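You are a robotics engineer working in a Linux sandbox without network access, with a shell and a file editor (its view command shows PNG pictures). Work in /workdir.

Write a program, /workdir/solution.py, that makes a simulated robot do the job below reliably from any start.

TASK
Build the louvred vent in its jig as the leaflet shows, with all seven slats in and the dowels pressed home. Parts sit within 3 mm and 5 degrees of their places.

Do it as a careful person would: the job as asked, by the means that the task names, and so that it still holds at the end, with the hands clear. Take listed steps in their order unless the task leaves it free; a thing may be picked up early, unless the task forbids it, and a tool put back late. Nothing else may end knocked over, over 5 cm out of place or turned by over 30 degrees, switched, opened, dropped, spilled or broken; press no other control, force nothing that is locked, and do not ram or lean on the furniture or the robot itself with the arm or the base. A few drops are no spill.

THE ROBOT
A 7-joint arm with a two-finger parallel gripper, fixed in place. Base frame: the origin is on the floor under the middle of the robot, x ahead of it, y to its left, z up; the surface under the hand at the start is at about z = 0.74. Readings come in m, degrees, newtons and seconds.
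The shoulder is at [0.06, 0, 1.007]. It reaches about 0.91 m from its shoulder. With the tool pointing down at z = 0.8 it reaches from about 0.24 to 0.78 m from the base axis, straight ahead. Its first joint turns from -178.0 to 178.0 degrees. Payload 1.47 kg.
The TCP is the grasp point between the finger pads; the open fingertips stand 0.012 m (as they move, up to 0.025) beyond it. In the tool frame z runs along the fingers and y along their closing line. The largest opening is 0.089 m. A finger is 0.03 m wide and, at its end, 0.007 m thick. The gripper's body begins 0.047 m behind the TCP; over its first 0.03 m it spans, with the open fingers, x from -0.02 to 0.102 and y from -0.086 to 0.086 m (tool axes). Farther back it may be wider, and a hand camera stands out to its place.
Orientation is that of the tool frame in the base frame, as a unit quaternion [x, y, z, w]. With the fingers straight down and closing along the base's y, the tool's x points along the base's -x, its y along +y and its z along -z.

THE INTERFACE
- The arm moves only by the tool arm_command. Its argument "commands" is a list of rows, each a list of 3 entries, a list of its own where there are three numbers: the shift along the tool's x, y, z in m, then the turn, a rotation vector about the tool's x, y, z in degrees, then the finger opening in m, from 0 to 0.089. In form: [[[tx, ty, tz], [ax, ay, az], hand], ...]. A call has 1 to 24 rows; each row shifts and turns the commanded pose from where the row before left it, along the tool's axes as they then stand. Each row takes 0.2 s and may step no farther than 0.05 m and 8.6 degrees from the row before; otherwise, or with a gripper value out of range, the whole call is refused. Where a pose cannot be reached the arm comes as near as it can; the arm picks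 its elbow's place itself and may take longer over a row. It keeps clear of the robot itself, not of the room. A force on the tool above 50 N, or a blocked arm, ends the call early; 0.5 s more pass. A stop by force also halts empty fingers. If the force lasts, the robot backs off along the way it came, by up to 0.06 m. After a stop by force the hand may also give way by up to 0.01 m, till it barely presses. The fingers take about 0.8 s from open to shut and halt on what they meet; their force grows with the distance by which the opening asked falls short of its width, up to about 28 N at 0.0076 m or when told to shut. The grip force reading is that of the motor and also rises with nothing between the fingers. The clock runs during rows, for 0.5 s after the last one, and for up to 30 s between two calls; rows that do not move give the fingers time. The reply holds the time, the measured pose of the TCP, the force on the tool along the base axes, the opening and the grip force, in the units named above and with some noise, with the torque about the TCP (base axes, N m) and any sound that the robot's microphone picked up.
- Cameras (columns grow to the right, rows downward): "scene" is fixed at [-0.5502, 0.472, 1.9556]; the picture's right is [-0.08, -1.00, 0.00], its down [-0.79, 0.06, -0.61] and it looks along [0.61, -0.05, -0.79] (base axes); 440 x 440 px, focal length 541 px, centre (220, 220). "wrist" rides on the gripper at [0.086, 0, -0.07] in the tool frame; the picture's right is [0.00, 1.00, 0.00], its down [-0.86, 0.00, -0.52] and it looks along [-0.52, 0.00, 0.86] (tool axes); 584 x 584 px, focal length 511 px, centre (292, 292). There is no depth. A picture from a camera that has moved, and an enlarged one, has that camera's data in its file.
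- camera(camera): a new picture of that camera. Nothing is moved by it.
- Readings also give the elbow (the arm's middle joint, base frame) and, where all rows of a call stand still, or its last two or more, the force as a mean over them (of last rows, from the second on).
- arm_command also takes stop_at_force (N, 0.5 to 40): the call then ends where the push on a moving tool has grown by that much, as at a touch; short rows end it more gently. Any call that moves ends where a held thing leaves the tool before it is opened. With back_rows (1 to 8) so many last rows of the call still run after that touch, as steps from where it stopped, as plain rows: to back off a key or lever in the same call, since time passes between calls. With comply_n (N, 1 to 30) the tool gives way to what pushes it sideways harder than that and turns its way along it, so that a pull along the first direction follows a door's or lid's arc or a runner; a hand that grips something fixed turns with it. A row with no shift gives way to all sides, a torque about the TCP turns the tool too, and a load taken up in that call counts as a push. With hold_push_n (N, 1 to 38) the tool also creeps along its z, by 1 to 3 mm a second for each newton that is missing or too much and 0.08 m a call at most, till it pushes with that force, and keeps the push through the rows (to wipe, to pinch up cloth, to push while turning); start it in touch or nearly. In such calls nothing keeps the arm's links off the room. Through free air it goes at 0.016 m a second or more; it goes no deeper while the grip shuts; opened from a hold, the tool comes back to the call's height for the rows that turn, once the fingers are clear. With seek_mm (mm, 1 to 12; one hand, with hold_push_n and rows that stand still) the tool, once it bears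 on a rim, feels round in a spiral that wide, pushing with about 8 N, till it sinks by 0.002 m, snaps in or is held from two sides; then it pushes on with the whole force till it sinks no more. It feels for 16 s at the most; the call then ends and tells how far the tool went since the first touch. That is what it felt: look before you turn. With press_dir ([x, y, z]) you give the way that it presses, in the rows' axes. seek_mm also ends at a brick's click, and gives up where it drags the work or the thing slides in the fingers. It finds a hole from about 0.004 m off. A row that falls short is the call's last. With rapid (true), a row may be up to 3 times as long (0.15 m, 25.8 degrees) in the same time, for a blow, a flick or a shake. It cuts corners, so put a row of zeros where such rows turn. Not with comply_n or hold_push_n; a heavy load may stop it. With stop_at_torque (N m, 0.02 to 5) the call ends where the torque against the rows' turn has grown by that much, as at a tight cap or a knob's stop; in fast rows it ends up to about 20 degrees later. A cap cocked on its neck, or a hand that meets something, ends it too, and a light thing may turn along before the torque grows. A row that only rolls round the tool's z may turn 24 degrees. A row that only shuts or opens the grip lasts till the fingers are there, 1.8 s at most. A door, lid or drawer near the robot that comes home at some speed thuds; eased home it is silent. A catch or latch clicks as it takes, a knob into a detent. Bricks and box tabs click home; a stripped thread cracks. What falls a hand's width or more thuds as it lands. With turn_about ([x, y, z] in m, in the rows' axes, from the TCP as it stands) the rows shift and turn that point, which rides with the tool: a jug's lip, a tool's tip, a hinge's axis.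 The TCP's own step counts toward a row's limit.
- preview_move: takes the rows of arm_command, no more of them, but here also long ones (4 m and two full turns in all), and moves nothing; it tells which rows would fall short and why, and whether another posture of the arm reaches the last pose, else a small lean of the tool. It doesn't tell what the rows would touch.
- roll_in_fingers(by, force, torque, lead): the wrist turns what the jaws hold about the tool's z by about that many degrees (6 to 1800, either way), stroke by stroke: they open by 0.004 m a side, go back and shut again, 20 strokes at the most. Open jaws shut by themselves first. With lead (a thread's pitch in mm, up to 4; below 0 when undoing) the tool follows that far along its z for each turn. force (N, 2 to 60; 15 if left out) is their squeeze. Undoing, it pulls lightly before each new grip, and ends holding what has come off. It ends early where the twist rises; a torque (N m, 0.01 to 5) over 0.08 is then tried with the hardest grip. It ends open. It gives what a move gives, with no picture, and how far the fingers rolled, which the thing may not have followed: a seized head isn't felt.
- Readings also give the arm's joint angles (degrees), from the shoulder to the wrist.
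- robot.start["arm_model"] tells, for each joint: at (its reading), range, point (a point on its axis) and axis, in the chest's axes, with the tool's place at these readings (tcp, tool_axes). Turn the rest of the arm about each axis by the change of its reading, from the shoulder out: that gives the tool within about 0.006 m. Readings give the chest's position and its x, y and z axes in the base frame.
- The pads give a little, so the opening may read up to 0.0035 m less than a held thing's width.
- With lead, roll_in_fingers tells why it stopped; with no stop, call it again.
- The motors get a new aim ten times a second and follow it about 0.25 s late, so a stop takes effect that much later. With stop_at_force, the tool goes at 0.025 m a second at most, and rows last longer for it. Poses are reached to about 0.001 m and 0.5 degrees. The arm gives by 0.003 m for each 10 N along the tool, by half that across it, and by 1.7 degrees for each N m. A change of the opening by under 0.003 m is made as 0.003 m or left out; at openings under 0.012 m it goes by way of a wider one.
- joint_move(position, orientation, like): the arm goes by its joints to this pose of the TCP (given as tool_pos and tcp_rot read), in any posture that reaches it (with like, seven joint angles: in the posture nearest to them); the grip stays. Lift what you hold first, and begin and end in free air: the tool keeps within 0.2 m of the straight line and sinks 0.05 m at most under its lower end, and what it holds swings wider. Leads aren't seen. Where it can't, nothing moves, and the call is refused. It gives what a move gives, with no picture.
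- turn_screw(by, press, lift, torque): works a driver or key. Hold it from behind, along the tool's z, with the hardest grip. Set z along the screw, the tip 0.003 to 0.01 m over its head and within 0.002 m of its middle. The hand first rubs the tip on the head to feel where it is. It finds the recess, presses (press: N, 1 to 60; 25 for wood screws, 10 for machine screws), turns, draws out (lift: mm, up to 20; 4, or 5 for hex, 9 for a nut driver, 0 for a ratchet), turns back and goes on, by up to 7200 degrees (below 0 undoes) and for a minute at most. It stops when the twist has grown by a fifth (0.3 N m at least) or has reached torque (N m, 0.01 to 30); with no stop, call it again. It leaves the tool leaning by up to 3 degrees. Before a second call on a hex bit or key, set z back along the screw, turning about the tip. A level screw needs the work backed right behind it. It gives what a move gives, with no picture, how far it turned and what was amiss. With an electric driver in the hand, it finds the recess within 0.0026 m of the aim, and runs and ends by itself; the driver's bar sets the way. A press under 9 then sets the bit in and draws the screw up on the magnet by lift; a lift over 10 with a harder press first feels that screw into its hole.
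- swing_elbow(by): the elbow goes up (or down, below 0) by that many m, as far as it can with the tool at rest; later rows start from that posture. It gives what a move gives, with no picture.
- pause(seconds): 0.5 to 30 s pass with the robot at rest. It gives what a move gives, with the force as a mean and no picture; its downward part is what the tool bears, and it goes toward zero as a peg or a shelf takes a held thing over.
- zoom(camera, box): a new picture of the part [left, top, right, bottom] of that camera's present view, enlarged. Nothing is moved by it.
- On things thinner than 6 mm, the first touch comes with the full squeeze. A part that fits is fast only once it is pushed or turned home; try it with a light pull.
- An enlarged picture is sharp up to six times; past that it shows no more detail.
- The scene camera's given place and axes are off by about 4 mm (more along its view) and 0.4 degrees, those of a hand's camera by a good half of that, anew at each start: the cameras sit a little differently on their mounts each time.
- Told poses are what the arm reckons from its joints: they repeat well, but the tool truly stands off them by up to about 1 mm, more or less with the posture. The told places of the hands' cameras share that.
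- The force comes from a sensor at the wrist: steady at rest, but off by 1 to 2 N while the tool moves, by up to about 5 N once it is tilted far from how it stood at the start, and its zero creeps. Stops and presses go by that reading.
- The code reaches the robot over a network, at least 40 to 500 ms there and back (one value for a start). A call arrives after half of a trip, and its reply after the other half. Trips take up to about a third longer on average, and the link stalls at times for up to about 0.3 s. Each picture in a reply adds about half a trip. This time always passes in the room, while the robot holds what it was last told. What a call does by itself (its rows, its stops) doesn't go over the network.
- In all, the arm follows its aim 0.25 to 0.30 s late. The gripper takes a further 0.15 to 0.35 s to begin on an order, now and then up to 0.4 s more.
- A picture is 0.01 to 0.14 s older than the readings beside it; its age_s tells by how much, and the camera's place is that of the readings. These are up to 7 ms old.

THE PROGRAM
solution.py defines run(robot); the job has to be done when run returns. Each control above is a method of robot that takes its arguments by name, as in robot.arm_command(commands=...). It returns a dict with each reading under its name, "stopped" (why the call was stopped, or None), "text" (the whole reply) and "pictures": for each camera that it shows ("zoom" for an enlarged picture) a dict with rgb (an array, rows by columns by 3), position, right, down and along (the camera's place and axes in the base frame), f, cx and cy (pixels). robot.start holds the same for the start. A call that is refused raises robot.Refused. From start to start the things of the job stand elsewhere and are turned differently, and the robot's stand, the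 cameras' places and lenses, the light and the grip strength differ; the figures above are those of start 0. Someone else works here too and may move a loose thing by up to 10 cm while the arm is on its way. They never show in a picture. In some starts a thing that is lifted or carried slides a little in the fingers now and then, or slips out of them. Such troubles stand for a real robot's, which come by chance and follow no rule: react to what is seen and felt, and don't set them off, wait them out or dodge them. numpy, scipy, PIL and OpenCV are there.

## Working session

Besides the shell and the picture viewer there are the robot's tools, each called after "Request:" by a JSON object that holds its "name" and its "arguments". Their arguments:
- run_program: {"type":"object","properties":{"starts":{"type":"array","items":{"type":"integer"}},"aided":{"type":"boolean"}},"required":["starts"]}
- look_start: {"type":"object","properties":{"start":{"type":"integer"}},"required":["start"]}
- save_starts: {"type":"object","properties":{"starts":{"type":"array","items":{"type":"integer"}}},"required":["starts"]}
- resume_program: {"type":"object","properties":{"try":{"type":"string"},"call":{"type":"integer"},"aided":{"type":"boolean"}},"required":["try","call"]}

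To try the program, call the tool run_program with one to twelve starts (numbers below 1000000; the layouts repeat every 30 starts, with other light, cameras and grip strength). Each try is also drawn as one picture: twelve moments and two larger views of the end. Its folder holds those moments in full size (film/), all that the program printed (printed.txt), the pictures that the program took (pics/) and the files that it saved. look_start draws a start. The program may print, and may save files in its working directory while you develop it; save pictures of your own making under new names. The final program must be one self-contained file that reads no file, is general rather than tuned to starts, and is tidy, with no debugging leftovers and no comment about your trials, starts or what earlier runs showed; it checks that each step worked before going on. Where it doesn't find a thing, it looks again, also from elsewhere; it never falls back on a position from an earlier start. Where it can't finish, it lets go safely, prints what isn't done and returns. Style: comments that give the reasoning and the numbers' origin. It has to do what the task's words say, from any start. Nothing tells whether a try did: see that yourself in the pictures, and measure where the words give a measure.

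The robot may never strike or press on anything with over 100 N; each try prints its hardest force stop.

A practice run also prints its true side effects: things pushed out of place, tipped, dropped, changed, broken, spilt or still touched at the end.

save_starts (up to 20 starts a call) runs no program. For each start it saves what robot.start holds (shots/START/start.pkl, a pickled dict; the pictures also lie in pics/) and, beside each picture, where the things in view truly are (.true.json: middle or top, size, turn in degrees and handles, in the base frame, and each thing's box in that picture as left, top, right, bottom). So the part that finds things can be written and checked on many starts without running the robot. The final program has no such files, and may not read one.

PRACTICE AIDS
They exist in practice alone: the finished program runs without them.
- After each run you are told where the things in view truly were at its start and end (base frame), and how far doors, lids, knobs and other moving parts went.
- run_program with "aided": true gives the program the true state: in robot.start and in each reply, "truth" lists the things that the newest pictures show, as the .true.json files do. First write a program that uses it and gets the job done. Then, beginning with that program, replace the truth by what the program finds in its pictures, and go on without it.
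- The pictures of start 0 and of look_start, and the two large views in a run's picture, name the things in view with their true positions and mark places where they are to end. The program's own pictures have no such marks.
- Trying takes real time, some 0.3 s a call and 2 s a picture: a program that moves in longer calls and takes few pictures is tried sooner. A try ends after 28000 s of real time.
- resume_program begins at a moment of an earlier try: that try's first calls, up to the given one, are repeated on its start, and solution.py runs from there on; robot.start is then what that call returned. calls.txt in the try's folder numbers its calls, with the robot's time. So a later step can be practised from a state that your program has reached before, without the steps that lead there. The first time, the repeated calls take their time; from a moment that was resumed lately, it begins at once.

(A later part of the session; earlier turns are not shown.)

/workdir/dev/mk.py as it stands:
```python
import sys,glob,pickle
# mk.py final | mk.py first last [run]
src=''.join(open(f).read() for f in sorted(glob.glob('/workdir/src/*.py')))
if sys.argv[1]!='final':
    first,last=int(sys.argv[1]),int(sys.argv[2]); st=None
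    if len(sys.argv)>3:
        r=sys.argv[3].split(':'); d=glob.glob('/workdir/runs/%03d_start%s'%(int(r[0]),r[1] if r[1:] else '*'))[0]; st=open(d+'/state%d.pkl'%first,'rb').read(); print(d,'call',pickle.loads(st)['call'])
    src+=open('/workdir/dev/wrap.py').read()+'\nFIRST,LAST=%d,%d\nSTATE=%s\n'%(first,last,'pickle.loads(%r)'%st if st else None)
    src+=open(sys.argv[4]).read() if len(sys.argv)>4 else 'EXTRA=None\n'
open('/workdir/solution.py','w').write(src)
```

View /workdir/pics/v.png

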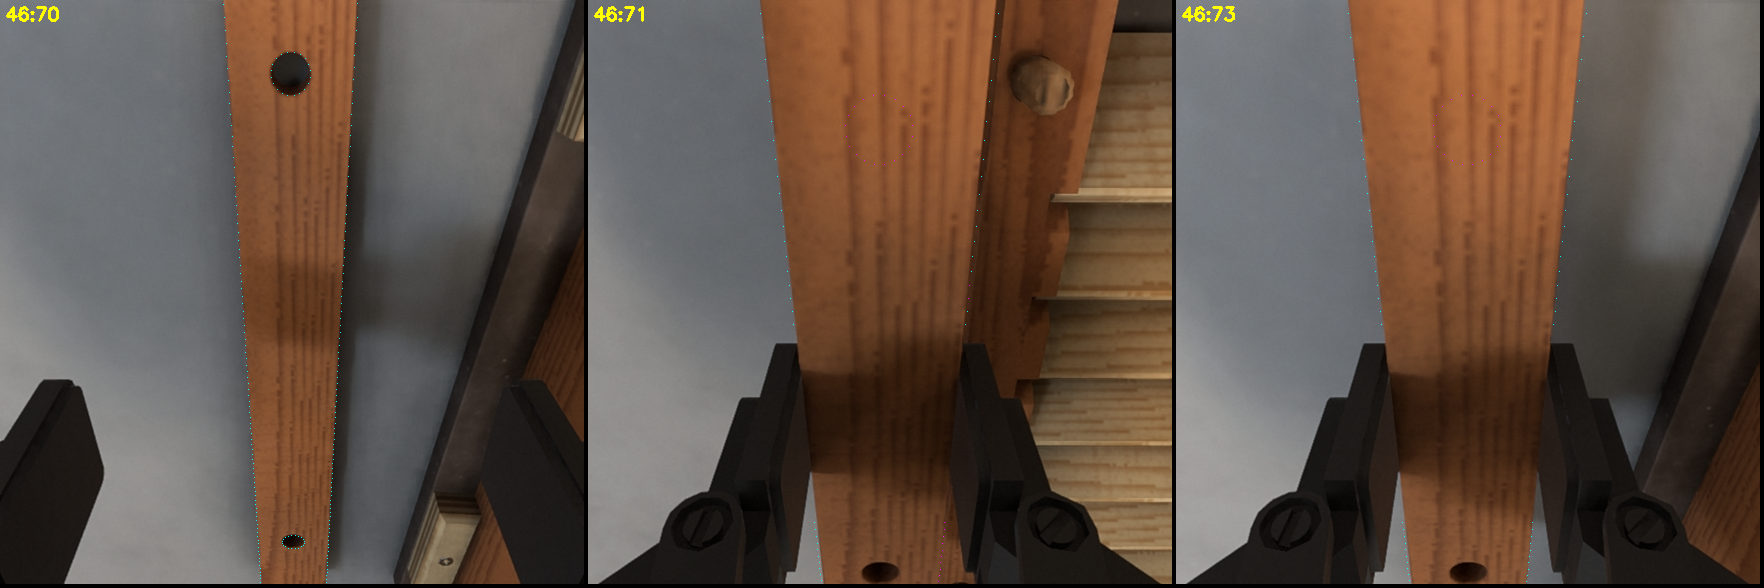

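```bash
cd /workdir && python dev/mk.py 0 17 && python -c "import ast;ast.parse(open('solution.py').read())"
```

```text
(no output)
```

Request:
{"name": "run_program", "arguments": {"starts": [70,32,33,34,35,36,38,39]}}

```text
start 70: the program ran to its end; ended at 1236 s after 572 calls; force stops 0; side effects: none; picture: runs/033_start70/film.png
truly, at the start (base frame, m): jamb middle [0.509, 0.264, 0.763], turned 3.0 degrees; end rail middle [0.296, -0.223, 0.763], turned -4.0 degrees; cover strip middle [0.451, 0.388, 0.747], turned 3.0 degrees; jamb middle [0.486, 0.324, 0.763], turned -178.0 degrees; end rail middle [0.349, -0.335, 0.763], turned -7.0 degrees; cover strip middle [0.418, 0.538, 0.747], turned -38.0 degrees; slat middle [0.571, -0.189, 0.773], turned -103.0 degrees; slat middle [0.54, -0.185, 0.773], turned -103.0 degrees; slat middle [0.51, -0.174, 0.773], turned -103.0 degrees; slat middle [0.48, -0.169, 0.773], turned -103.0 degrees; slat middle [0.449, -0.164, 0.773], turned -103.0 degrees; slat middle [0.42, -0.154, 0.773], turned -103.0 degrees; slat middle [0.389, -0.149, 0.773], turned -103.0 degrees; dowel middle [0.63, -0.154, 0.745], turned 26.0 degrees; dowel middle [0.268, -0.049, 0.745], turned 156.0 degrees; dowel middle [0.626, -0.322, 0.745], turned -136.0 degrees
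truly, at the end (base frame, m): jamb middle [0.45, 0.142, 0.775], turned 180.0 degrees; end rail middle [0.319, 0.06, 0.775], turned 0.0 degrees; cover strip middle [0.45, 0.146, 0.805], turned 0.0 degrees; jamb middle [0.45, -0.023, 0.775], turned 180.0 degrees; end rail middle [0.581, 0.06, 0.775], turned 0.0 degrees; cover strip middle [0.45, -0.026, 0.805], turned -180.0 degrees; slat middle [0.543, 0.06, 0.777], turned 90.0 degrees; slat middle [0.512, 0.06, 0.777], turned 90.0 degrees; slat middle [0.481, 0.06, 0.777], turned 90.0 degrees; slat middle [0.45, 0.06, 0.777], turned 90.0 degrees; slat middle [0.419, 0.059, 0.777], turned 90.0 degrees; slat middle [0.388, 0.059, 0.777], turned 90.0 degrees; slat middle [0.357, 0.059, 0.777], turned 90.0 degrees; dowel middle [0.345, -0.026, 0.797], turned -6.0 degrees; dowel middle [0.345, 0.146, 0.797], turned -178.0 degrees; dowel middle [0.555, 0.146, 0.797], turned 177.0 degrees
END call 572 t 1235.6 real 1569

start 32: the program ran to its end; ended at 1275 s after 649 calls; force stops 0; side effects: none; picture: runs/033_start32/film.png
truly, at the start (base frame, m): jamb middle [0.411, 0.221, 0.763], turned 172.0 degrees; end rail middle [0.283, -0.209, 0.763], turned -172.0 degrees; cover strip middle [0.41, 0.365, 0.747], turned 9.0 degrees; jamb middle [0.486, 0.516, 0.763], turned -175.0 degrees; end rail middle [0.339, -0.163, 0.763], turned 7.0 degrees; cover strip middle [0.44, 0.447, 0.747], turned 2.0 degrees; slat middle [0.585, -0.178, 0.773], turned -87.0 degrees; slat middle [0.554, -0.181, 0.773], turned -87.0 degrees; slat middle [0.523, -0.179, 0.773], turned -87.0 degrees; slat middle [0.492, -0.182, 0.773], turned -87.0 degrees; slat middle [0.461, -0.185, 0.773], turned -87.0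 degrees; slat middle [0.43, -0.183, 0.773], turned -87.0 degrees; slat middle [0.399, -0.186, 0.773], turned -87.0 degrees; dowel middle [0.542, -0.447, 0.745], turned -117.0 degrees; dowel middle [0.71, -0.211, 0.745], turned -133.0 degrees; dowel middle [0.373, -0.344, 0.745], turned -161.0 degrees
truly, at the end (base frame, m): jamb middle [0.45, 0.142, 0.775], turned 180.0 degrees; end rail middle [0.319, 0.06, 0.775], turned 0.0 degrees; cover strip middle [0.449, 0.145, 0.805], turned 0.0 degrees; jamb middle [0.45, -0.022, 0.775], turned -180.0 degrees; end rail middle [0.581, 0.06, 0.775], turned 0.0 degrees; cover strip middle [0.45, -0.026, 0.805], turned 0.0 degrees; slat middle [0.543, 0.06, 0.777], turned 90.0 degrees; slat middle [0.512, 0.059, 0.777], turned 90.0 degrees; slat middle [0.481, 0.06, 0.777], turned 90.0 degrees; slat middle [0.45, 0.06, 0.777], turned 90.0 degrees; slat middle [0.419, 0.059, 0.777], turned 90.0 degrees; slat middle [0.388, 0.06, 0.777], turned 90.0 degrees; slat middle [0.357, 0.06, 0.777], turned 90.0 degrees; dowel middle [0.345, -0.026, 0.797], turned 178.0 degrees; dowel middle [0.555, -0.026, 0.797], turned 171.0 degrees; dowel middle [0.555, 0.146, 0.797], turned 177.0 degrees
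Trouble: the fingers met something beside the left jamb.; END call 649 t 1275.0 real 1647

start 33: the program ran to its end; ended at 1230 s after 593 calls; force stops 0; side effects: none; picture: runs/033_start33/film.png
truly, at the start (base frame, m): jamb middle [0.239, 0.486, 0.763], turned 38.0 degrees; end rail middle [0.405, 0.096, 0.763], turned -4.0 degrees; cover strip middle [0.176, 0.629, 0.747], turned 43.0 degrees; jamb middle [0.203, 0.553, 0.763], turned -131.0 degrees; end rail middle [0.54, 0.001, 0.763], turned 29.0 degrees; cover strip middle [0.029, 0.729, 0.747], turned 178.0 degrees; slat middle [0.632, 0.269, 0.773], turned -51.0 degrees; slat middle [0.609, 0.248, 0.773], turned -51.0 degrees; slat middle [0.583, 0.231, 0.773], turned -51.0 degrees; slat middle [0.56, 0.21, 0.773], turned -51.0 degrees; slat middle [0.537, 0.189, 0.773], turned -51.0 degrees; slat middle [0.511, 0.172, 0.773], turned -51.0 degrees; slat middle [0.488, 0.151, 0.773], turned -51.0 degrees; dowel middle [0.608, 0.368, 0.745], turned 74.0 degrees; dowel middle [0.421, 0.248, 0.745], turned 157.0 degrees
truly, at the end (base frame, m): jamb middle [0.288, 0.419, 0.775], turned -135.0 degrees; end rail middle [0.254, 0.268, 0.775], turned 45.0 degrees; cover strip middle [0.286, 0.422, 0.805], turned 45.0 degrees; jamb middle [0.405, 0.303, 0.775], turned -135.0 degrees; end rail middle [0.439, 0.453, 0.775], turned 45.0 degrees; cover strip middle [0.408, 0.301, 0.805], turned 45.0 degrees; slat middle [0.413, 0.426, 0.777], turned 135.0 degrees; slat middle [0.391, 0.404, 0.777], turned 135.0 degrees; slat middle [0.369, 0.382, 0.777], turned 135.0 degrees; slat middle [0.347, 0.36, 0.777], turned 135.0 degrees; slat middle [0.325, 0.338, 0.777], turned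 135.0 degrees; slat middle [0.302, 0.317, 0.777], turned 135.0 degrees; slat middle [0.281, 0.295, 0.777], turned 135.0 degrees; dowel middle [0.482, 0.375, 0.797], turned 37.0 degrees; dowel middle [0.333, 0.226, 0.797], turned -143.0 degrees; dowel middle [0.36, 0.496, 0.797], turned -125.0 degrees
END call 593 t 1229.8 real 1563

start 34: the program ran to its end; ended at 1039 s after 567 calls; force stops 0; side effects: none; picture: runs/033_start34/film.png
truly, at the start (base frame, m): jamb middle [0.217, 0.429, 0.763], turned -138.0 degrees; end rail middle [0.413, 0.074, 0.763], turned 44.0 degrees; cover strip middle [0.099, 0.558, 0.747], turned 46.0 degrees; jamb middle [0.214, 0.517, 0.763], turned -128.0 degrees; end rail middle [0.503, 0.043, 0.763], turned 43.0 degrees; cover strip middle [0.189, 0.741, 0.747], turned 47.0 degrees; slat middle [0.608, 0.277, 0.773], turned -37.0 degrees; slat middle [0.591, 0.251, 0.773], turned -37.0 degrees; slat middle [0.569, 0.229, 0.773], turned -37.0 degrees; slat middle [0.552, 0.203, 0.773], turned -37.0 degrees; slat middle [0.535, 0.177, 0.773], turned -37.0 degrees; slat middle [0.513, 0.155, 0.773], turned -37.0 degrees; slat middle [0.496, 0.129, 0.773], turned -37.0 degrees; dowel middle [0.698, 0.405, 0.745], turned -32.0 degrees; dowel middle [0.698, 0.324, 0.745], turned 92.0 degrees; dowel middle [0.395, 0.155, 0.745], turned 80.0 degrees
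truly, at the end (base frame, m): jamb middle [0.288, 0.419, 0.775], turned -135.0 degrees; end rail middle [0.254, 0.267, 0.775], turned 45.0 degrees; cover strip middle [0.285, 0.421, 0.805], turned 45.0 degrees; jamb middle [0.404, 0.302, 0.775], turned -135.0 degrees; end rail middle [0.439, 0.453, 0.775], turned 45.0 degrees; cover strip middle [0.406, 0.3, 0.805], turned -135.0 degrees; slat middle [0.412, 0.426, 0.777], turned 135.0 degrees; slat middle [0.39, 0.404, 0.777], turned 135.0 degrees; slat middle [0.368, 0.382, 0.777], turned 135.0 degrees; slat middle [0.346, 0.36, 0.777], turned 135.0 degrees; slat middle [0.324, 0.338, 0.777], turned 135.0 degrees; slat middle [0.302, 0.316, 0.777], turned 135.0 degrees; slat middle [0.281, 0.294, 0.777], turned 135.0 degrees; dowel middle [0.481, 0.374, 0.797], turned -126.0 degrees; dowel middle [0.333, 0.225, 0.797], turned 45.0 degrees; dowel middle [0.36, 0.495, 0.797], turned 40.0 degrees
Trouble: the fingers did not close on the right jamb.; END call 567 t 1039.2 real 1355

start 35: the program ran to its end; ended at 1302 s after 621 calls; force stops 0; side effects: none; picture: runs/033_start35/film.png
truly, at the start (base frame, m): jamb middle [0.112, 0.541, 0.763], turned -131.0 degrees; end rail middle [0.38, 0.104, 0.763], turned -142.0 degrees; cover strip middle [0.03, 0.631, 0.747], turned 45.0 degrees; jamb middle [0.069, 0.59, 0.763], turned -137.0 degrees; end rail middle [0.421, 0.166, 0.763], turned 52.0 degrees; cover strip middle [-0.012, 0.705, 0.747], turned 55.0 degrees; slat middle [0.607, 0.358, 0.773], turned -65.0 degrees; slat middle [0.579, 0.343, 0.773], turned -65.0 degrees; slat middle [0.55, 0.333, 0.773], turned -65.0 degrees; slat middle [0.523, 0.318, 0.773], turned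 -65.0 degrees; slat middle [0.496, 0.303, 0.773], turned -65.0 degrees; slat middle [0.466, 0.293, 0.773], turned -65.0 degrees; slat middle [0.439, 0.278, 0.773], turned -65.0 degrees; dowel middle [0.529, 0.036, 0.745], turned 99.0 degrees; dowel middle [0.62, 0.122, 0.745], turned -63.0 degrees; dowel middle [0.352, 0.25, 0.745], turned -19.0 degrees
truly, at the end (base frame, m): jamb middle [0.218, 0.49, 0.775], turned -135.0 degrees; end rail middle [0.183, 0.339, 0.775], turned -135.0 degrees; cover strip middle [0.215, 0.493, 0.805], turned 45.0 degrees; jamb middle [0.334, 0.373, 0.775], turned -135.0 degrees; end rail middle [0.368, 0.524, 0.775], turned 45.0 degrees; cover strip middle [0.337, 0.371, 0.805], turned 45.0 degrees; slat middle [0.341, 0.497, 0.777], turned 135.0 degrees; slat middle [0.319, 0.476, 0.777], turned 135.0 degrees; slat middle [0.298, 0.453, 0.777], turned 135.0 degrees; slat middle [0.275, 0.432, 0.777], turned 135.0 degrees; slat middle [0.254, 0.41, 0.777], turned 135.0 degrees; slat middle [0.232, 0.387, 0.777], turned 135.0 degrees; slat middle [0.21, 0.366, 0.777], turned 135.0 degrees; dowel middle [0.262, 0.296, 0.797], turned 52.0 degrees; dowel middle [0.411, 0.445, 0.797], turned 44.0 degrees; dowel middle [0.289, 0.567, 0.797], turned 50.0 degrees
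Trouble: the fingers did not close on the dowel.; END call 621 t 1301.6 real 1617

start 36: the program ran to its end; ended at 1046 s after 555 calls; force stops 0; side effects: none; picture: runs/033_start36/film.png
truly, at the start (base frame, m): jamb middle [0.18, 0.504, 0.763], turned 43.0 degrees; end rail middle [0.322, 0.127, 0.763], turned 43.0 degrees; cover strip middle [0.081, 0.626, 0.747], turned 46.0 degrees; jamb middle [0.173, 0.616, 0.763], turned -144.0 degrees; end rail middle [0.594, -0.031, 0.763], turned 129.0 degrees; cover strip middle [0.006, 0.665, 0.747], turned -133.0 degrees; slat middle [0.601, 0.332, 0.773], turned -52.0 degrees; slat middle [0.578, 0.311, 0.773], turned -52.0 degrees; slat middle [0.551, 0.295, 0.773], turned -52.0 degrees; slat middle [0.528, 0.274, 0.773], turned -52.0 degrees; slat middle [0.504, 0.253, 0.773], turned -52.0 degrees; slat middle [0.478, 0.237, 0.773], turned -52.0 degrees; slat middle [0.454, 0.217, 0.773], turned -52.0 degrees; dowel middle [0.522, 0.129, 0.745], turned -5.0 degrees; dowel middle [0.364, 0.219, 0.745], turned 100.0 degrees; dowel middle [0.422, 0.169, 0.745], turned 88.0 degrees
truly, at the end (base frame, m): jamb middle [0.253, 0.454, 0.775], turned -135.0 degrees; end rail middle [0.219, 0.303, 0.775], turned 45.0 degrees; cover strip middle [0.251, 0.457, 0.805], turned 45.0 degrees; jamb middle [0.369, 0.338, 0.775], turned -135.0 degrees; end rail middle [0.404, 0.488, 0.775], turned -135.0 degrees; cover strip middle [0.372, 0.335, 0.805], turned -135.0 degrees; slat middle [0.377, 0.461, 0.777], turned 135.0 degrees; slat middle [0.355, 0.439, 0.777], turned 135.0 degrees; slat middle [0.334, 0.418, 0.777], turned 135.0 degrees; slat middle [0.312, 0.396, 0.777],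 turned 135.0 degrees; slat middle [0.29, 0.374, 0.777], turned 135.0 degrees; slat middle [0.268, 0.352, 0.777], turned 135.0 degrees; slat middle [0.246, 0.33, 0.777], turned 135.0 degrees; dowel middle [0.325, 0.531, 0.797], turned 52.0 degrees; dowel middle [0.298, 0.261, 0.797], turned -130.0 degrees; dowel middle [0.177, 0.382, 0.797], turned 49.0 degrees
END call 555 t 1046.2 real 1380

start 38: the program ran to its end; ended at 1195 s after 578 calls; force stops 0; side effects: none; picture: runs/033_start38/film.png
truly, at the start (base frame, m): jamb middle [0.228, 0.526, 0.763], turned -133.0 degrees; end rail middle [0.616, 0.026, 0.763], turned 42.0 degrees; cover strip middle [0.133, 0.586, 0.747], turned 47.0 degrees; jamb middle [0.195, 0.563, 0.763], turned -135.0 degrees; end rail middle [0.491, 0.204, 0.763], turned 32.0 degrees; cover strip middle [0.105, 0.737, 0.747], turned -131.0 degrees; slat middle [0.718, 0.343, 0.773], turned -46.0 degrees; slat middle [0.697, 0.32, 0.773], turned -46.0 degrees; slat middle [0.672, 0.302, 0.773], turned -46.0 degrees; slat middle [0.651, 0.279, 0.773], turned -46.0 degrees; slat middle [0.63, 0.256, 0.773], turned -46.0 degrees; slat middle [0.605, 0.237, 0.773], turned -46.0 degrees; slat middle [0.584, 0.215, 0.773], turned -46.0 degrees; dowel middle [0.382, 0.168, 0.745], turned 6.0 degrees; dowel middle [0.475, 0.105, 0.745], turned 167.0 degrees; dowel middle [0.574, 0.379, 0.745], turned -3.0 degrees
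truly, at the end (base frame, m): jamb middle [0.323, 0.454, 0.775], turned -135.0 degrees; end rail middle [0.474, 0.488, 0.775], turned 45.0 degrees; cover strip middle [0.32, 0.457, 0.805], turned 45.0 degrees; jamb middle [0.44, 0.338, 0.775], turned -135.0 degrees; end rail middle [0.289, 0.303, 0.775], turned 45.0 degrees; cover strip middle [0.442, 0.335, 0.805], turned -135.0 degrees; slat middle [0.447, 0.461, 0.777], turned 135.0 degrees; slat middle [0.426, 0.439, 0.777], turned -45.0 degrees; slat middle [0.404, 0.417, 0.777], turned -45.0 degrees; slat middle [0.381, 0.396, 0.777], turned 135.0 degrees; slat middle [0.36, 0.373, 0.777], turned 135.0 degrees; slat middle [0.337, 0.352, 0.777], turned 135.0 degrees; slat middle [0.316, 0.33, 0.777], turned 135.0 degrees; dowel middle [0.247, 0.382, 0.797], turned 36.0 degrees; dowel middle [0.395, 0.531, 0.797], turned -144.0 degrees; dowel middle [0.368, 0.261, 0.797], turned -139.0 degrees
END call 578 t 1194.9 real 1597

start 39: the program ran to its end; ended at 1390 s after 641 calls; force stops 0; side effects: none; picture: runs/033_start39/film.png
truly, at the start (base frame, m): jamb middle [0.182, 0.61, 0.763], turned -137.0 degrees; end rail middle [0.559, 0.09, 0.763], turned 132.0 degrees; cover strip middle [0.041, 0.738, 0.747], turned 48.0 degrees; jamb middle [0.079, 0.678, 0.763], turned -141.0 degrees; end rail middle [0.33, 0.271, 0.763], turned 24.0 degrees; cover strip middle [-0.021, 0.77, 0.747], turned 43.0 degrees; slat middle [0.54, 0.424, 0.773], turned -54.0 degrees; slat middle [0.517, 0.404, 0.773], turned -54.0 degrees; slat middle [0.489, 0.389, 0.773], turned -54.0 degrees; slat middle [0.466, 0.369, 0.773], turned -54.0 degrees; slat middle [0.442, 0.349, 0.773],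 turned -54.0 degrees; slat middle [0.415, 0.334, 0.773], turned -54.0 degrees; slat middle [0.391, 0.314, 0.773], turned -54.0 degrees; dowel middle [0.235, 0.275, 0.745], turned -98.0 degrees; dowel middle [0.674, 0.445, 0.745], turned 135.0 degrees; dowel middle [0.585, 0.569, 0.745], turned -126.0 degrees
truly, at the end (base frame, m): jamb middle [0.218, 0.56, 0.775], turned -135.0 degrees; end rail middle [0.369, 0.594, 0.775], turned -135.0 degrees; cover strip middle [0.215, 0.563, 0.805], turned 45.0 degrees; jamb middle [0.334, 0.444, 0.775], turned -135.0 degrees; end rail middle [0.183, 0.409, 0.775], turned 45.0 degrees; cover strip middle [0.337, 0.442, 0.805], turned 45.0 degrees; slat middle [0.342, 0.567, 0.777], turned 135.0 degrees; slat middle [0.32, 0.546, 0.777], turned 135.0 degrees; slat middle [0.298, 0.524, 0.777], turned 135.0 degrees; slat middle [0.276, 0.502, 0.777], turned 135.0 degrees; slat middle [0.254, 0.48, 0.777], turned 135.0 degrees; slat middle [0.232, 0.458, 0.777], turned 135.0 degrees; slat middle [0.21, 0.436, 0.777], turned 135.0 degrees; dowel middle [0.141, 0.488, 0.797], turned -145.0 degrees; dowel middle [0.263, 0.368, 0.797], turned 37.0 degrees; dowel middle [0.411, 0.516, 0.797], turned 51.0 degrees
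Trouble: the part slipped out of the fingers.; END call 641 t 1389.7 real 1782
```

```bash
cd /workdir && diff -rq src src_bak30; cp -r src src_bak33; grep -H "SWING\|Trouble\|entered False\|TEXT" runs/033_*/log.txt | cut -c1-210
```

```text
Files src/b_arm.py and src_bak30/b_arm.py differ
Files src/c_eyes.py and src_bak30/c_eyes.py differ
Files src/f_plan.py and src_bak30/f_plan.py differ
Files src/g_build.py and src_bak30/g_build.py differ
runs/033_start32/log.txt:Trouble: the fingers met something beside the left jamb.
runs/033_start32/log.txt:    SWING 2 [ -3.  15.  36. 122. -12.  46.  48.] [ 31.  13.   0. 122.   0.  45.  39.] [ 31.  13.   0. 122.   0.  45.  39.]
runs/033_start32/log.txt:    SWING 2 [ -24.   24.  -26.  111.   36.   94. -158.] [ -48.   21.    0.  112.   30.   89. -152.] [ -48.   21.    0.  112.   30.   89. -152.]
runs/033_start32/log.txt:    SWING 4 [ -12.   65.   54.   75.  -11.  109. -135.] [  22.   51.    0.   74.   20.  112. -161.] [  21.   51.    0.   75.   20.  111. -161.]
runs/033_start32/log.txt:    SWING 2 [-11.  13. -37. 128.  12.  42. -76.] [-48.  11.   0. 129.   0.  41. -67.] [-48.  11.   0. 129.   0.  41. -67.]
runs/033_start32/log.txt:    SWING 4 [  -7.   61.   45.   75.   -5.  108. -140.] [  22.   51.    0.   74.   20.  112. -161.] [  21.   51.    0.   74.   20.  111. -161.]
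runs/033_start32/log.txt:    SWING 2 [-26.  47. -25.  74.  20.  62. -28.] [-43.  45.   0.  75.   0.  61. -18.] [-43.  45.   0.  75.  -0.  60. -18.]
runs/033_start32/log.txt:    SWING 2 [ 24.  24.  21. 111. -12.  48.  43.] [ 44.  22.   0. 111.   0.  46.  35.] [ 44.  22.   0. 111.  -0.  47.  35.]
runs/033_start33/log.txt:    SWING 2 [  38.   21.   34.  115.  -15.   48. -138.] [  70.   18.    0.  115.    0.   47. -148.] [  70.   17.    0.  115.    0.   47. -148.]
runs/033_start33/log.txt:    SWING 4 [ 51.  54. -42.  87. -24.  64. 116.] [ 21.  46.   0.  83. -54.  78. 130.] [ 21.  46.   0.  84. -54.  78. 130.]
runs/033_start33/log.txt:    SWING 2 [ 67.  50.  17.  67. -14.  65.  41.] [77. 49.  0. 68.  0. 64. 35.] [77. 49.  0. 68.  0. 64. 35.]
runs/033_start33/log.txt:    SWING 2 [ 77.  49.  30.  73. -25.  64. -69.] [ 96.  45.   0.  73.   0.  61. -82.] [ 96.  45.   0.  74.   0.  61. -82.]
runs/033_start34/log.txt:Trouble: the fingers did not close on the right jamb.
runs/033_start34/log.txt:    SWING 2 [ 62.  30.  19.  99. -12.  53.  34.] [78. 28.  0. 99.  0. 53. 27.] [78. 28.  0. 99. -0. 52. 27.]
runs/033_start34/log.txt:    SWING 8 [ 74.  61. -65.  96. -80. -14. 135.] [  30.   38.    0.   98. -109.   24.  127.] [  30.   38.    0.   98. -108.   24.  127.]
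runs/033_start34/log.txt:    SWING 4 [   0.   53.   43.   89.   72.    0. -115.] [  30.   45.    0.   88.  101.   23. -118.] [  30.   45.    0.   88.  100.   23. -118.]
runs/033_start34/log.txt:    SWING 2 [ 63.  26. -25. 103.  13.  54.  78.] [ 42.  24.   0. 103.   0.  53.  87.] [ 42.  24.   0. 103.   0.  53.  87.]
runs/033_start34/log.txt:    SWING 2 [ 65.  34.  23.  96. -16.  54.  47.] [83. 32.  0. 97.  0. 52. 37.] [84. 32.  0. 96.  0. 52. 37.]
runs/033_start35/log.txt:    SWING 4 [  53.   26.   35.  109.  -19.   51. -131.] [  85.   22.    0.  109.   -0.   49. -145.] [  85.   22.    0.  109.   -0.   49. -144.]
runs/033_start35/log.txt:    SWING 2 [ 35.  13. -31. 127.  10.  42. -11.] [  4.  11.   0. 127.  -0.  41.  -3.] [  5.  11.   0. 127.   0.  42.  -3.]
runs/033_start35/log.txt:Trouble: the fingers did not close on the dowel.
runs/033_start35/log.txt:    SWING 2 [ 28.  26. -24. 109.  13.  48. -29.] [  6.  24.   0. 109.  -0.  47. -20.] [  6.  24.   0. 109.  -0.  47. -20.]
runs/033_start35/log.txt:    SWING 4 [  64.   54.   44.   70.  -23.   76. -121.] [  90.   46.    0.   71.   11.   74. -139.] [  90.   46.    0.   71.   11.   74. -139.]
runs/033_start35/log.txt:    SWING 2 [108.  53. -17.  65.   4.  52.  41.] [ 97.  52.   0.  66. -13.  52.  49.] [ 97.  52.   0.  65. -13.  52.  49.]
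runs/033_start36/log.txt:    SWING 2 [  44.   21.   35.  115.  -16.   49. -135.] [  77.   17.    0.  115.    0.   47. -147.] [  77.   18.    0.  115.   -0.   47. -147.]
runs/033_start36/log.txt:    SWING 2 [ 93.  38. -18.  85.  13.  59.  36.] [80. 37.  0. 85. -0. 58. 43.] [80. 37.  0. 85. -0. 58. 43.]
runs/033_start36/log.txt:    SWING 2 [ 22.  31. -26.  97.   3.  66. 137.] [  1.  29.   0.  97. -10.  67. 146.] [  1.  29.   0.  97. -10.  67. 146.]
runs/033_start36/log.txt:    SWING 2 [  14.   22.  -24.  126.   72.   70. -144.] [  -8.   20.    0.  126.   66.   63. -142.] [  -8.   20.    0.  126.   66.   63. -141.]
runs/033_start36/log.txt:    SWING 4 [ 58.  52. -36.  88. -42.  42. 110.] [ 32.  46.   0.  86. -70.  58. 121.] [ 32.  46.   0.  86. -70.  58. 121.]
runs/033_start36/log.txt:    SWING 2 [  50.   57.   32.   74.    5.  106. -144.] [  70.   52.    0.   73.   24.  111. -158.] [  71.   52.    0.   73.   23.  111. -158.]
runs/033_start36/log.txt:    SWING 2 [ 66.  25. -22. 103.  11.  54. -96.] [ 47.  24.   0. 103.  -0.  53. -88.] [ 47.  24.   0. 103.  -0.  53. -88.]
runs/033_start36/log.txt:    SWING 2 [ 74.  46.  17.  74. -14.  62.  47.] [86. 45.  0. 75. -0. 61. 40.] [86. 45.  0. 74.  0. 61. 40.]
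runs/033_start38/log.txt:    SWING 2 [ 53.  25.  21. 106. -11.  51.  33.] [ 72.  23.   0. 107.   0.  50.  25.] [ 72.  23.   0. 107.   0.  50.  25.]
runs/033_start38/log.txt:    SWING 4 [ 42.  24. -38. 116.   3.  37.  54.] [  6.  19.   0. 116. -20.  38.  70.] [  6.  19.   0. 116. -20.  38.  70.]
runs/033_start38/log.txt:    SWING 2 [   1.   33.   17.   89.   12.   71. -122.] [  14.   32.    0.   88.   21.   72. -128.] [  14.   32.    0.   88.   21.   73. -128.]
runs/033_start38/log.txt:    SWING 4 [ 58.  51. -40.  72.   8.  60.  74.] [ 33.  44.   0.  71. -26.  62.  91.] [ 33.  44.   0.  71. -26.  62.  91.]
runs/033_start38/log.txt:    SWING 4 [ 51.  57. -34.  57.   6.  66.  76.] [ 34.  53.   0.  56. -24.  69.  88.] [ 34.  53.   0.  56. -24.  68.  88.]
runs/033_start38/log.txt:    SWING 4 [ 54.  61. -37.  53.   2.  67.  80.] [ 37.  56.   0.  52. -32.  71.  93.] [ 37.  56.   0.  52. -32.  71.  93.]
runs/033_start38/log.txt:    SWING 2 [ -22.   23.   23.  128.   55.   65. -144.] [   0.   21.    0.  127.   62.   72. -148.] [   0.   21.    0.  127.   62.   72. -147.]
runs/033_start39/log.txt:  entered False aim (0, 0) drift [ 0.13 -0.    0.21  0.01]
runs/033_start39/log.txt:    SWING 2 [ 32.  26. -22. 102.   2.  66. 148.] [ 13.  25.   0. 102.  -8.  66. 156.] [ 13.  25.   0. 102.  -8.  66. 155.]
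runs/033_start39/log.txt:    SWING 2 [ 75.  45. -27.  80.   5.  54.  75.] [ 55.  42.   0.  80. -18.  56.  87.] [ 56.  42.   0.  80. -18.  56.  88.]
runs/033_start39/log.txt:    TEXT 346 [15.5, 0.6, 1.8, 151.2, 75.1, 62.8, -147.9] .0, 1.0]] | stopped in row 5: the held thing left the tool; the commanded pose is now the measured one
runs/033_start39/log.txt:Trouble: the part slipped out of the fingers.
runs/033_start39/log.txt:    SWING 2 [ 34.  47.  16.  86. -15.  16.  -1.] [ 47.  46.   0.  86.  15.  16. -21.] [ 47.  46.   0.  86.  15.  16. -21.]
runs/033_start39/log.txt:    SWING 2 [ 52.  13. -41. 129.  13.  42.  46.] [ 11.  10.   0. 129.  -0.  41.  56.] [ 11.  10.   0. 129.   0.  41.  56.]
runs/033_start70/log.txt:    SWING 4 [ -17.   74.   66.   75.  -21.  112. -127.] [  22.   51.    0.   75.   20.  112. -161.] [  22.   51.    0.   75.   20.  111. -161.]
runs/033_start70/log.txt:    SWING 2 [  1.  33. -19.  97.  13.  53.  43.] [-15.  31.   0.  97.  -0.  52.  51.] [-15.  31.   0.  97.  -0.  52.  51.]
```

```bash
cd /workdir && for s in 32 34 35; do f=runs/033_start$s/log.txt; n=$(grep -n "Trouble" $f | head -1 | cut -d: -f1); echo == $s; sed -n "$((n-7)),$((n+2))p" $f | cut -c1-190; grep "^STOCK" $f | sed -E "s/\('(slat|cover strip|end rail|slat block|dowel block)'[^)]*\),? ?//g" | cut -c1-330; done
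```

```text
== 32
JIG [449.5  60.  751.6  -0.3] cam [ 0.01  0.04  1.52 -0.02 -0.06 -0.  ]
TAKE stock pic 12 ['left jamb', 'right jamb']
STOCK [('cover strip', 440, 447, 747, 1), ('cover strip', 409, 365, 747, 9), ('right jamb', 486, 516, 763, 5), ('left jamb', 411, 222, 763, -8), ('end rail', 340, -162, 763, 97), ('end rail'
STEP 0 left jamb call 34 t 65.9 real 69
    at [410.7 221.5 847.5  -8.1] q [ 22   0  10 138   0  41  41] off [0.02 0.19 0.04]
    close see_part pic 12 [ 0.52 -0.69  0.    0.    0.   -0.08]
    call 38 t 81.6 F [-0.1, -0.2, 1.0] M [0.05, 0.0, 0.01] w 0.0337 stopped in row 12: the force on the tool changed by as much as was ask
Trouble: the fingers met something beside the left jamb.
  recover call 39 w 0.0337 [410.8 220.5 812.2  -8.3] [ 22.   5.  10. 140.  -2.  35.  42.]
    call 43 t 86.3 F [0.1, 0.0, -0.1] M [0.0, 0.01, 0.0] w 0.0337 
STOCK [('right jamb', 486, 516, 763, 5), ('left jamb', 411, 222, 763, -8), ('dowel', 710, -211, 745, 140), ('dowel', 541, -446, 745, 152), ('dowel', 318, -333, 745, 106), ('dowel', 373, -343, 745, 109)] [706.7 104.7 743.7   2.8]
STOCK [('right jamb', 486, 516, 763, 5), ('left jamb', 477, 255, 763, -8), ('dowel', 710, -211, 745, 139), ('dowel', 541, -446, 745, 155), ('dowel', 372, -343, 745, 109), ('dowel', 317, -332, 745, 107)] [706.9 104.8 743.3   2.7]
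== 34
  frame [('left jamb', array([ 0.3, 81.7, 23. , -0. ]))]
    fit see_seated pic 15 d [ 0.29 -0.25  0.03  0.    0.   -0.  ] share 0.74 n 260
  checked, left 0.0
STEP 1 right jamb call 48 t 99.6 real 98
    at [214.2 518.  847.7  52.2] q [ 74  21  -1 110   0  49  21] off [ 0.32 -0.06  0.44]
    close see_part pic 16 [-0.05  0.04  0.    0.    0.    0.03]
    call 52 t 110.3 F [-0.3, -0.2, -0.2] M [0.03, -0.07, -0.01] w 0.0336 
Trouble: the fingers did not close on the right jamb.
  recover call 55 w 0.034 [214.6 518.2 811.3  52.2] [ 74.  25.  -0. 111.   0.  44.  21.]
    call 59 t 118.2 F [-0.2, 0.1, -0.2] M [0.0, -0.04, -0.01] w 0.034 
STOCK [('left jamb', 218, 430, 763, 42), ('right jamb', 214, 518, 763, 52), ('dowel', 699, 324, 745, -178), ('dowel', 396, 155, 745, 168), ('dowel', 699, 406, 745, 58), ('dowel', 361, 69, 745, 158)] [485.3 548.5 744.2  54.5]
STOCK [('right jamb', 178, 568, 763, 51), ('dowel', 699, 324, 745, -178), ('dowel', 396, 155, 745, 168), ('dowel', 698, 406, 745, 58), ('dowel', 362, 69, 745, 158)] [485.2 548.4 744.3  54.5]
== 35
    fit see_seated pic 66 d [ 0.02  0.04  0.04 -0.    0.    0.  ] share 1.00 n 44
  checked, left -0.0
STEP 14 far right dowel call 468 t 993.9 real 1219
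    at [620.1 123.1 830.9  26.8] q [ 10  28   2 102  -1  50 -14] off [-0.58 -0.14  0.1 ]
    close see_part pic 67 [-0.52  0.6   0.    0.    0.    0.14]
    call 472 t 1008.1 F [0.4, 0.0, 0.2] M [-0.01, 0.05, -0.04] w 0.0195 
    call 473 t 1010.2 F [0.7, 0.1, 0.3] M [-0.05, 0.09, -0.05] w 0.0195 stopped in row 7: the force on the tool changed by as much as was aske
Trouble: the fingers did not close on the dowel.
  recover call 478 w 0.0199 [620.7 122.1 795.8  27.2] [ 10.  32.   2. 102.  -2.  46. -14.]
    call 482 t 1021.8 F [0.6, -0.1, -0.2] M [0.0, 0.09, -0.04] w 0.0199 
STOCK [('left jamb', 111, 542, 763, 49), ('right jamb', 69, 590, 763, 43), ('dowel', 352, 251, 745, 69), ('dowel', 620, 123, 745, -153), ('dowel', 274, 233, 745, -167), ('dowel', 529, 37, 745, -173)] [350.  709.8 745.   36. ]
STOCK [('dowel', 602, 61, 745, -153)] [350.1 709.5 745.5  36. ]
```

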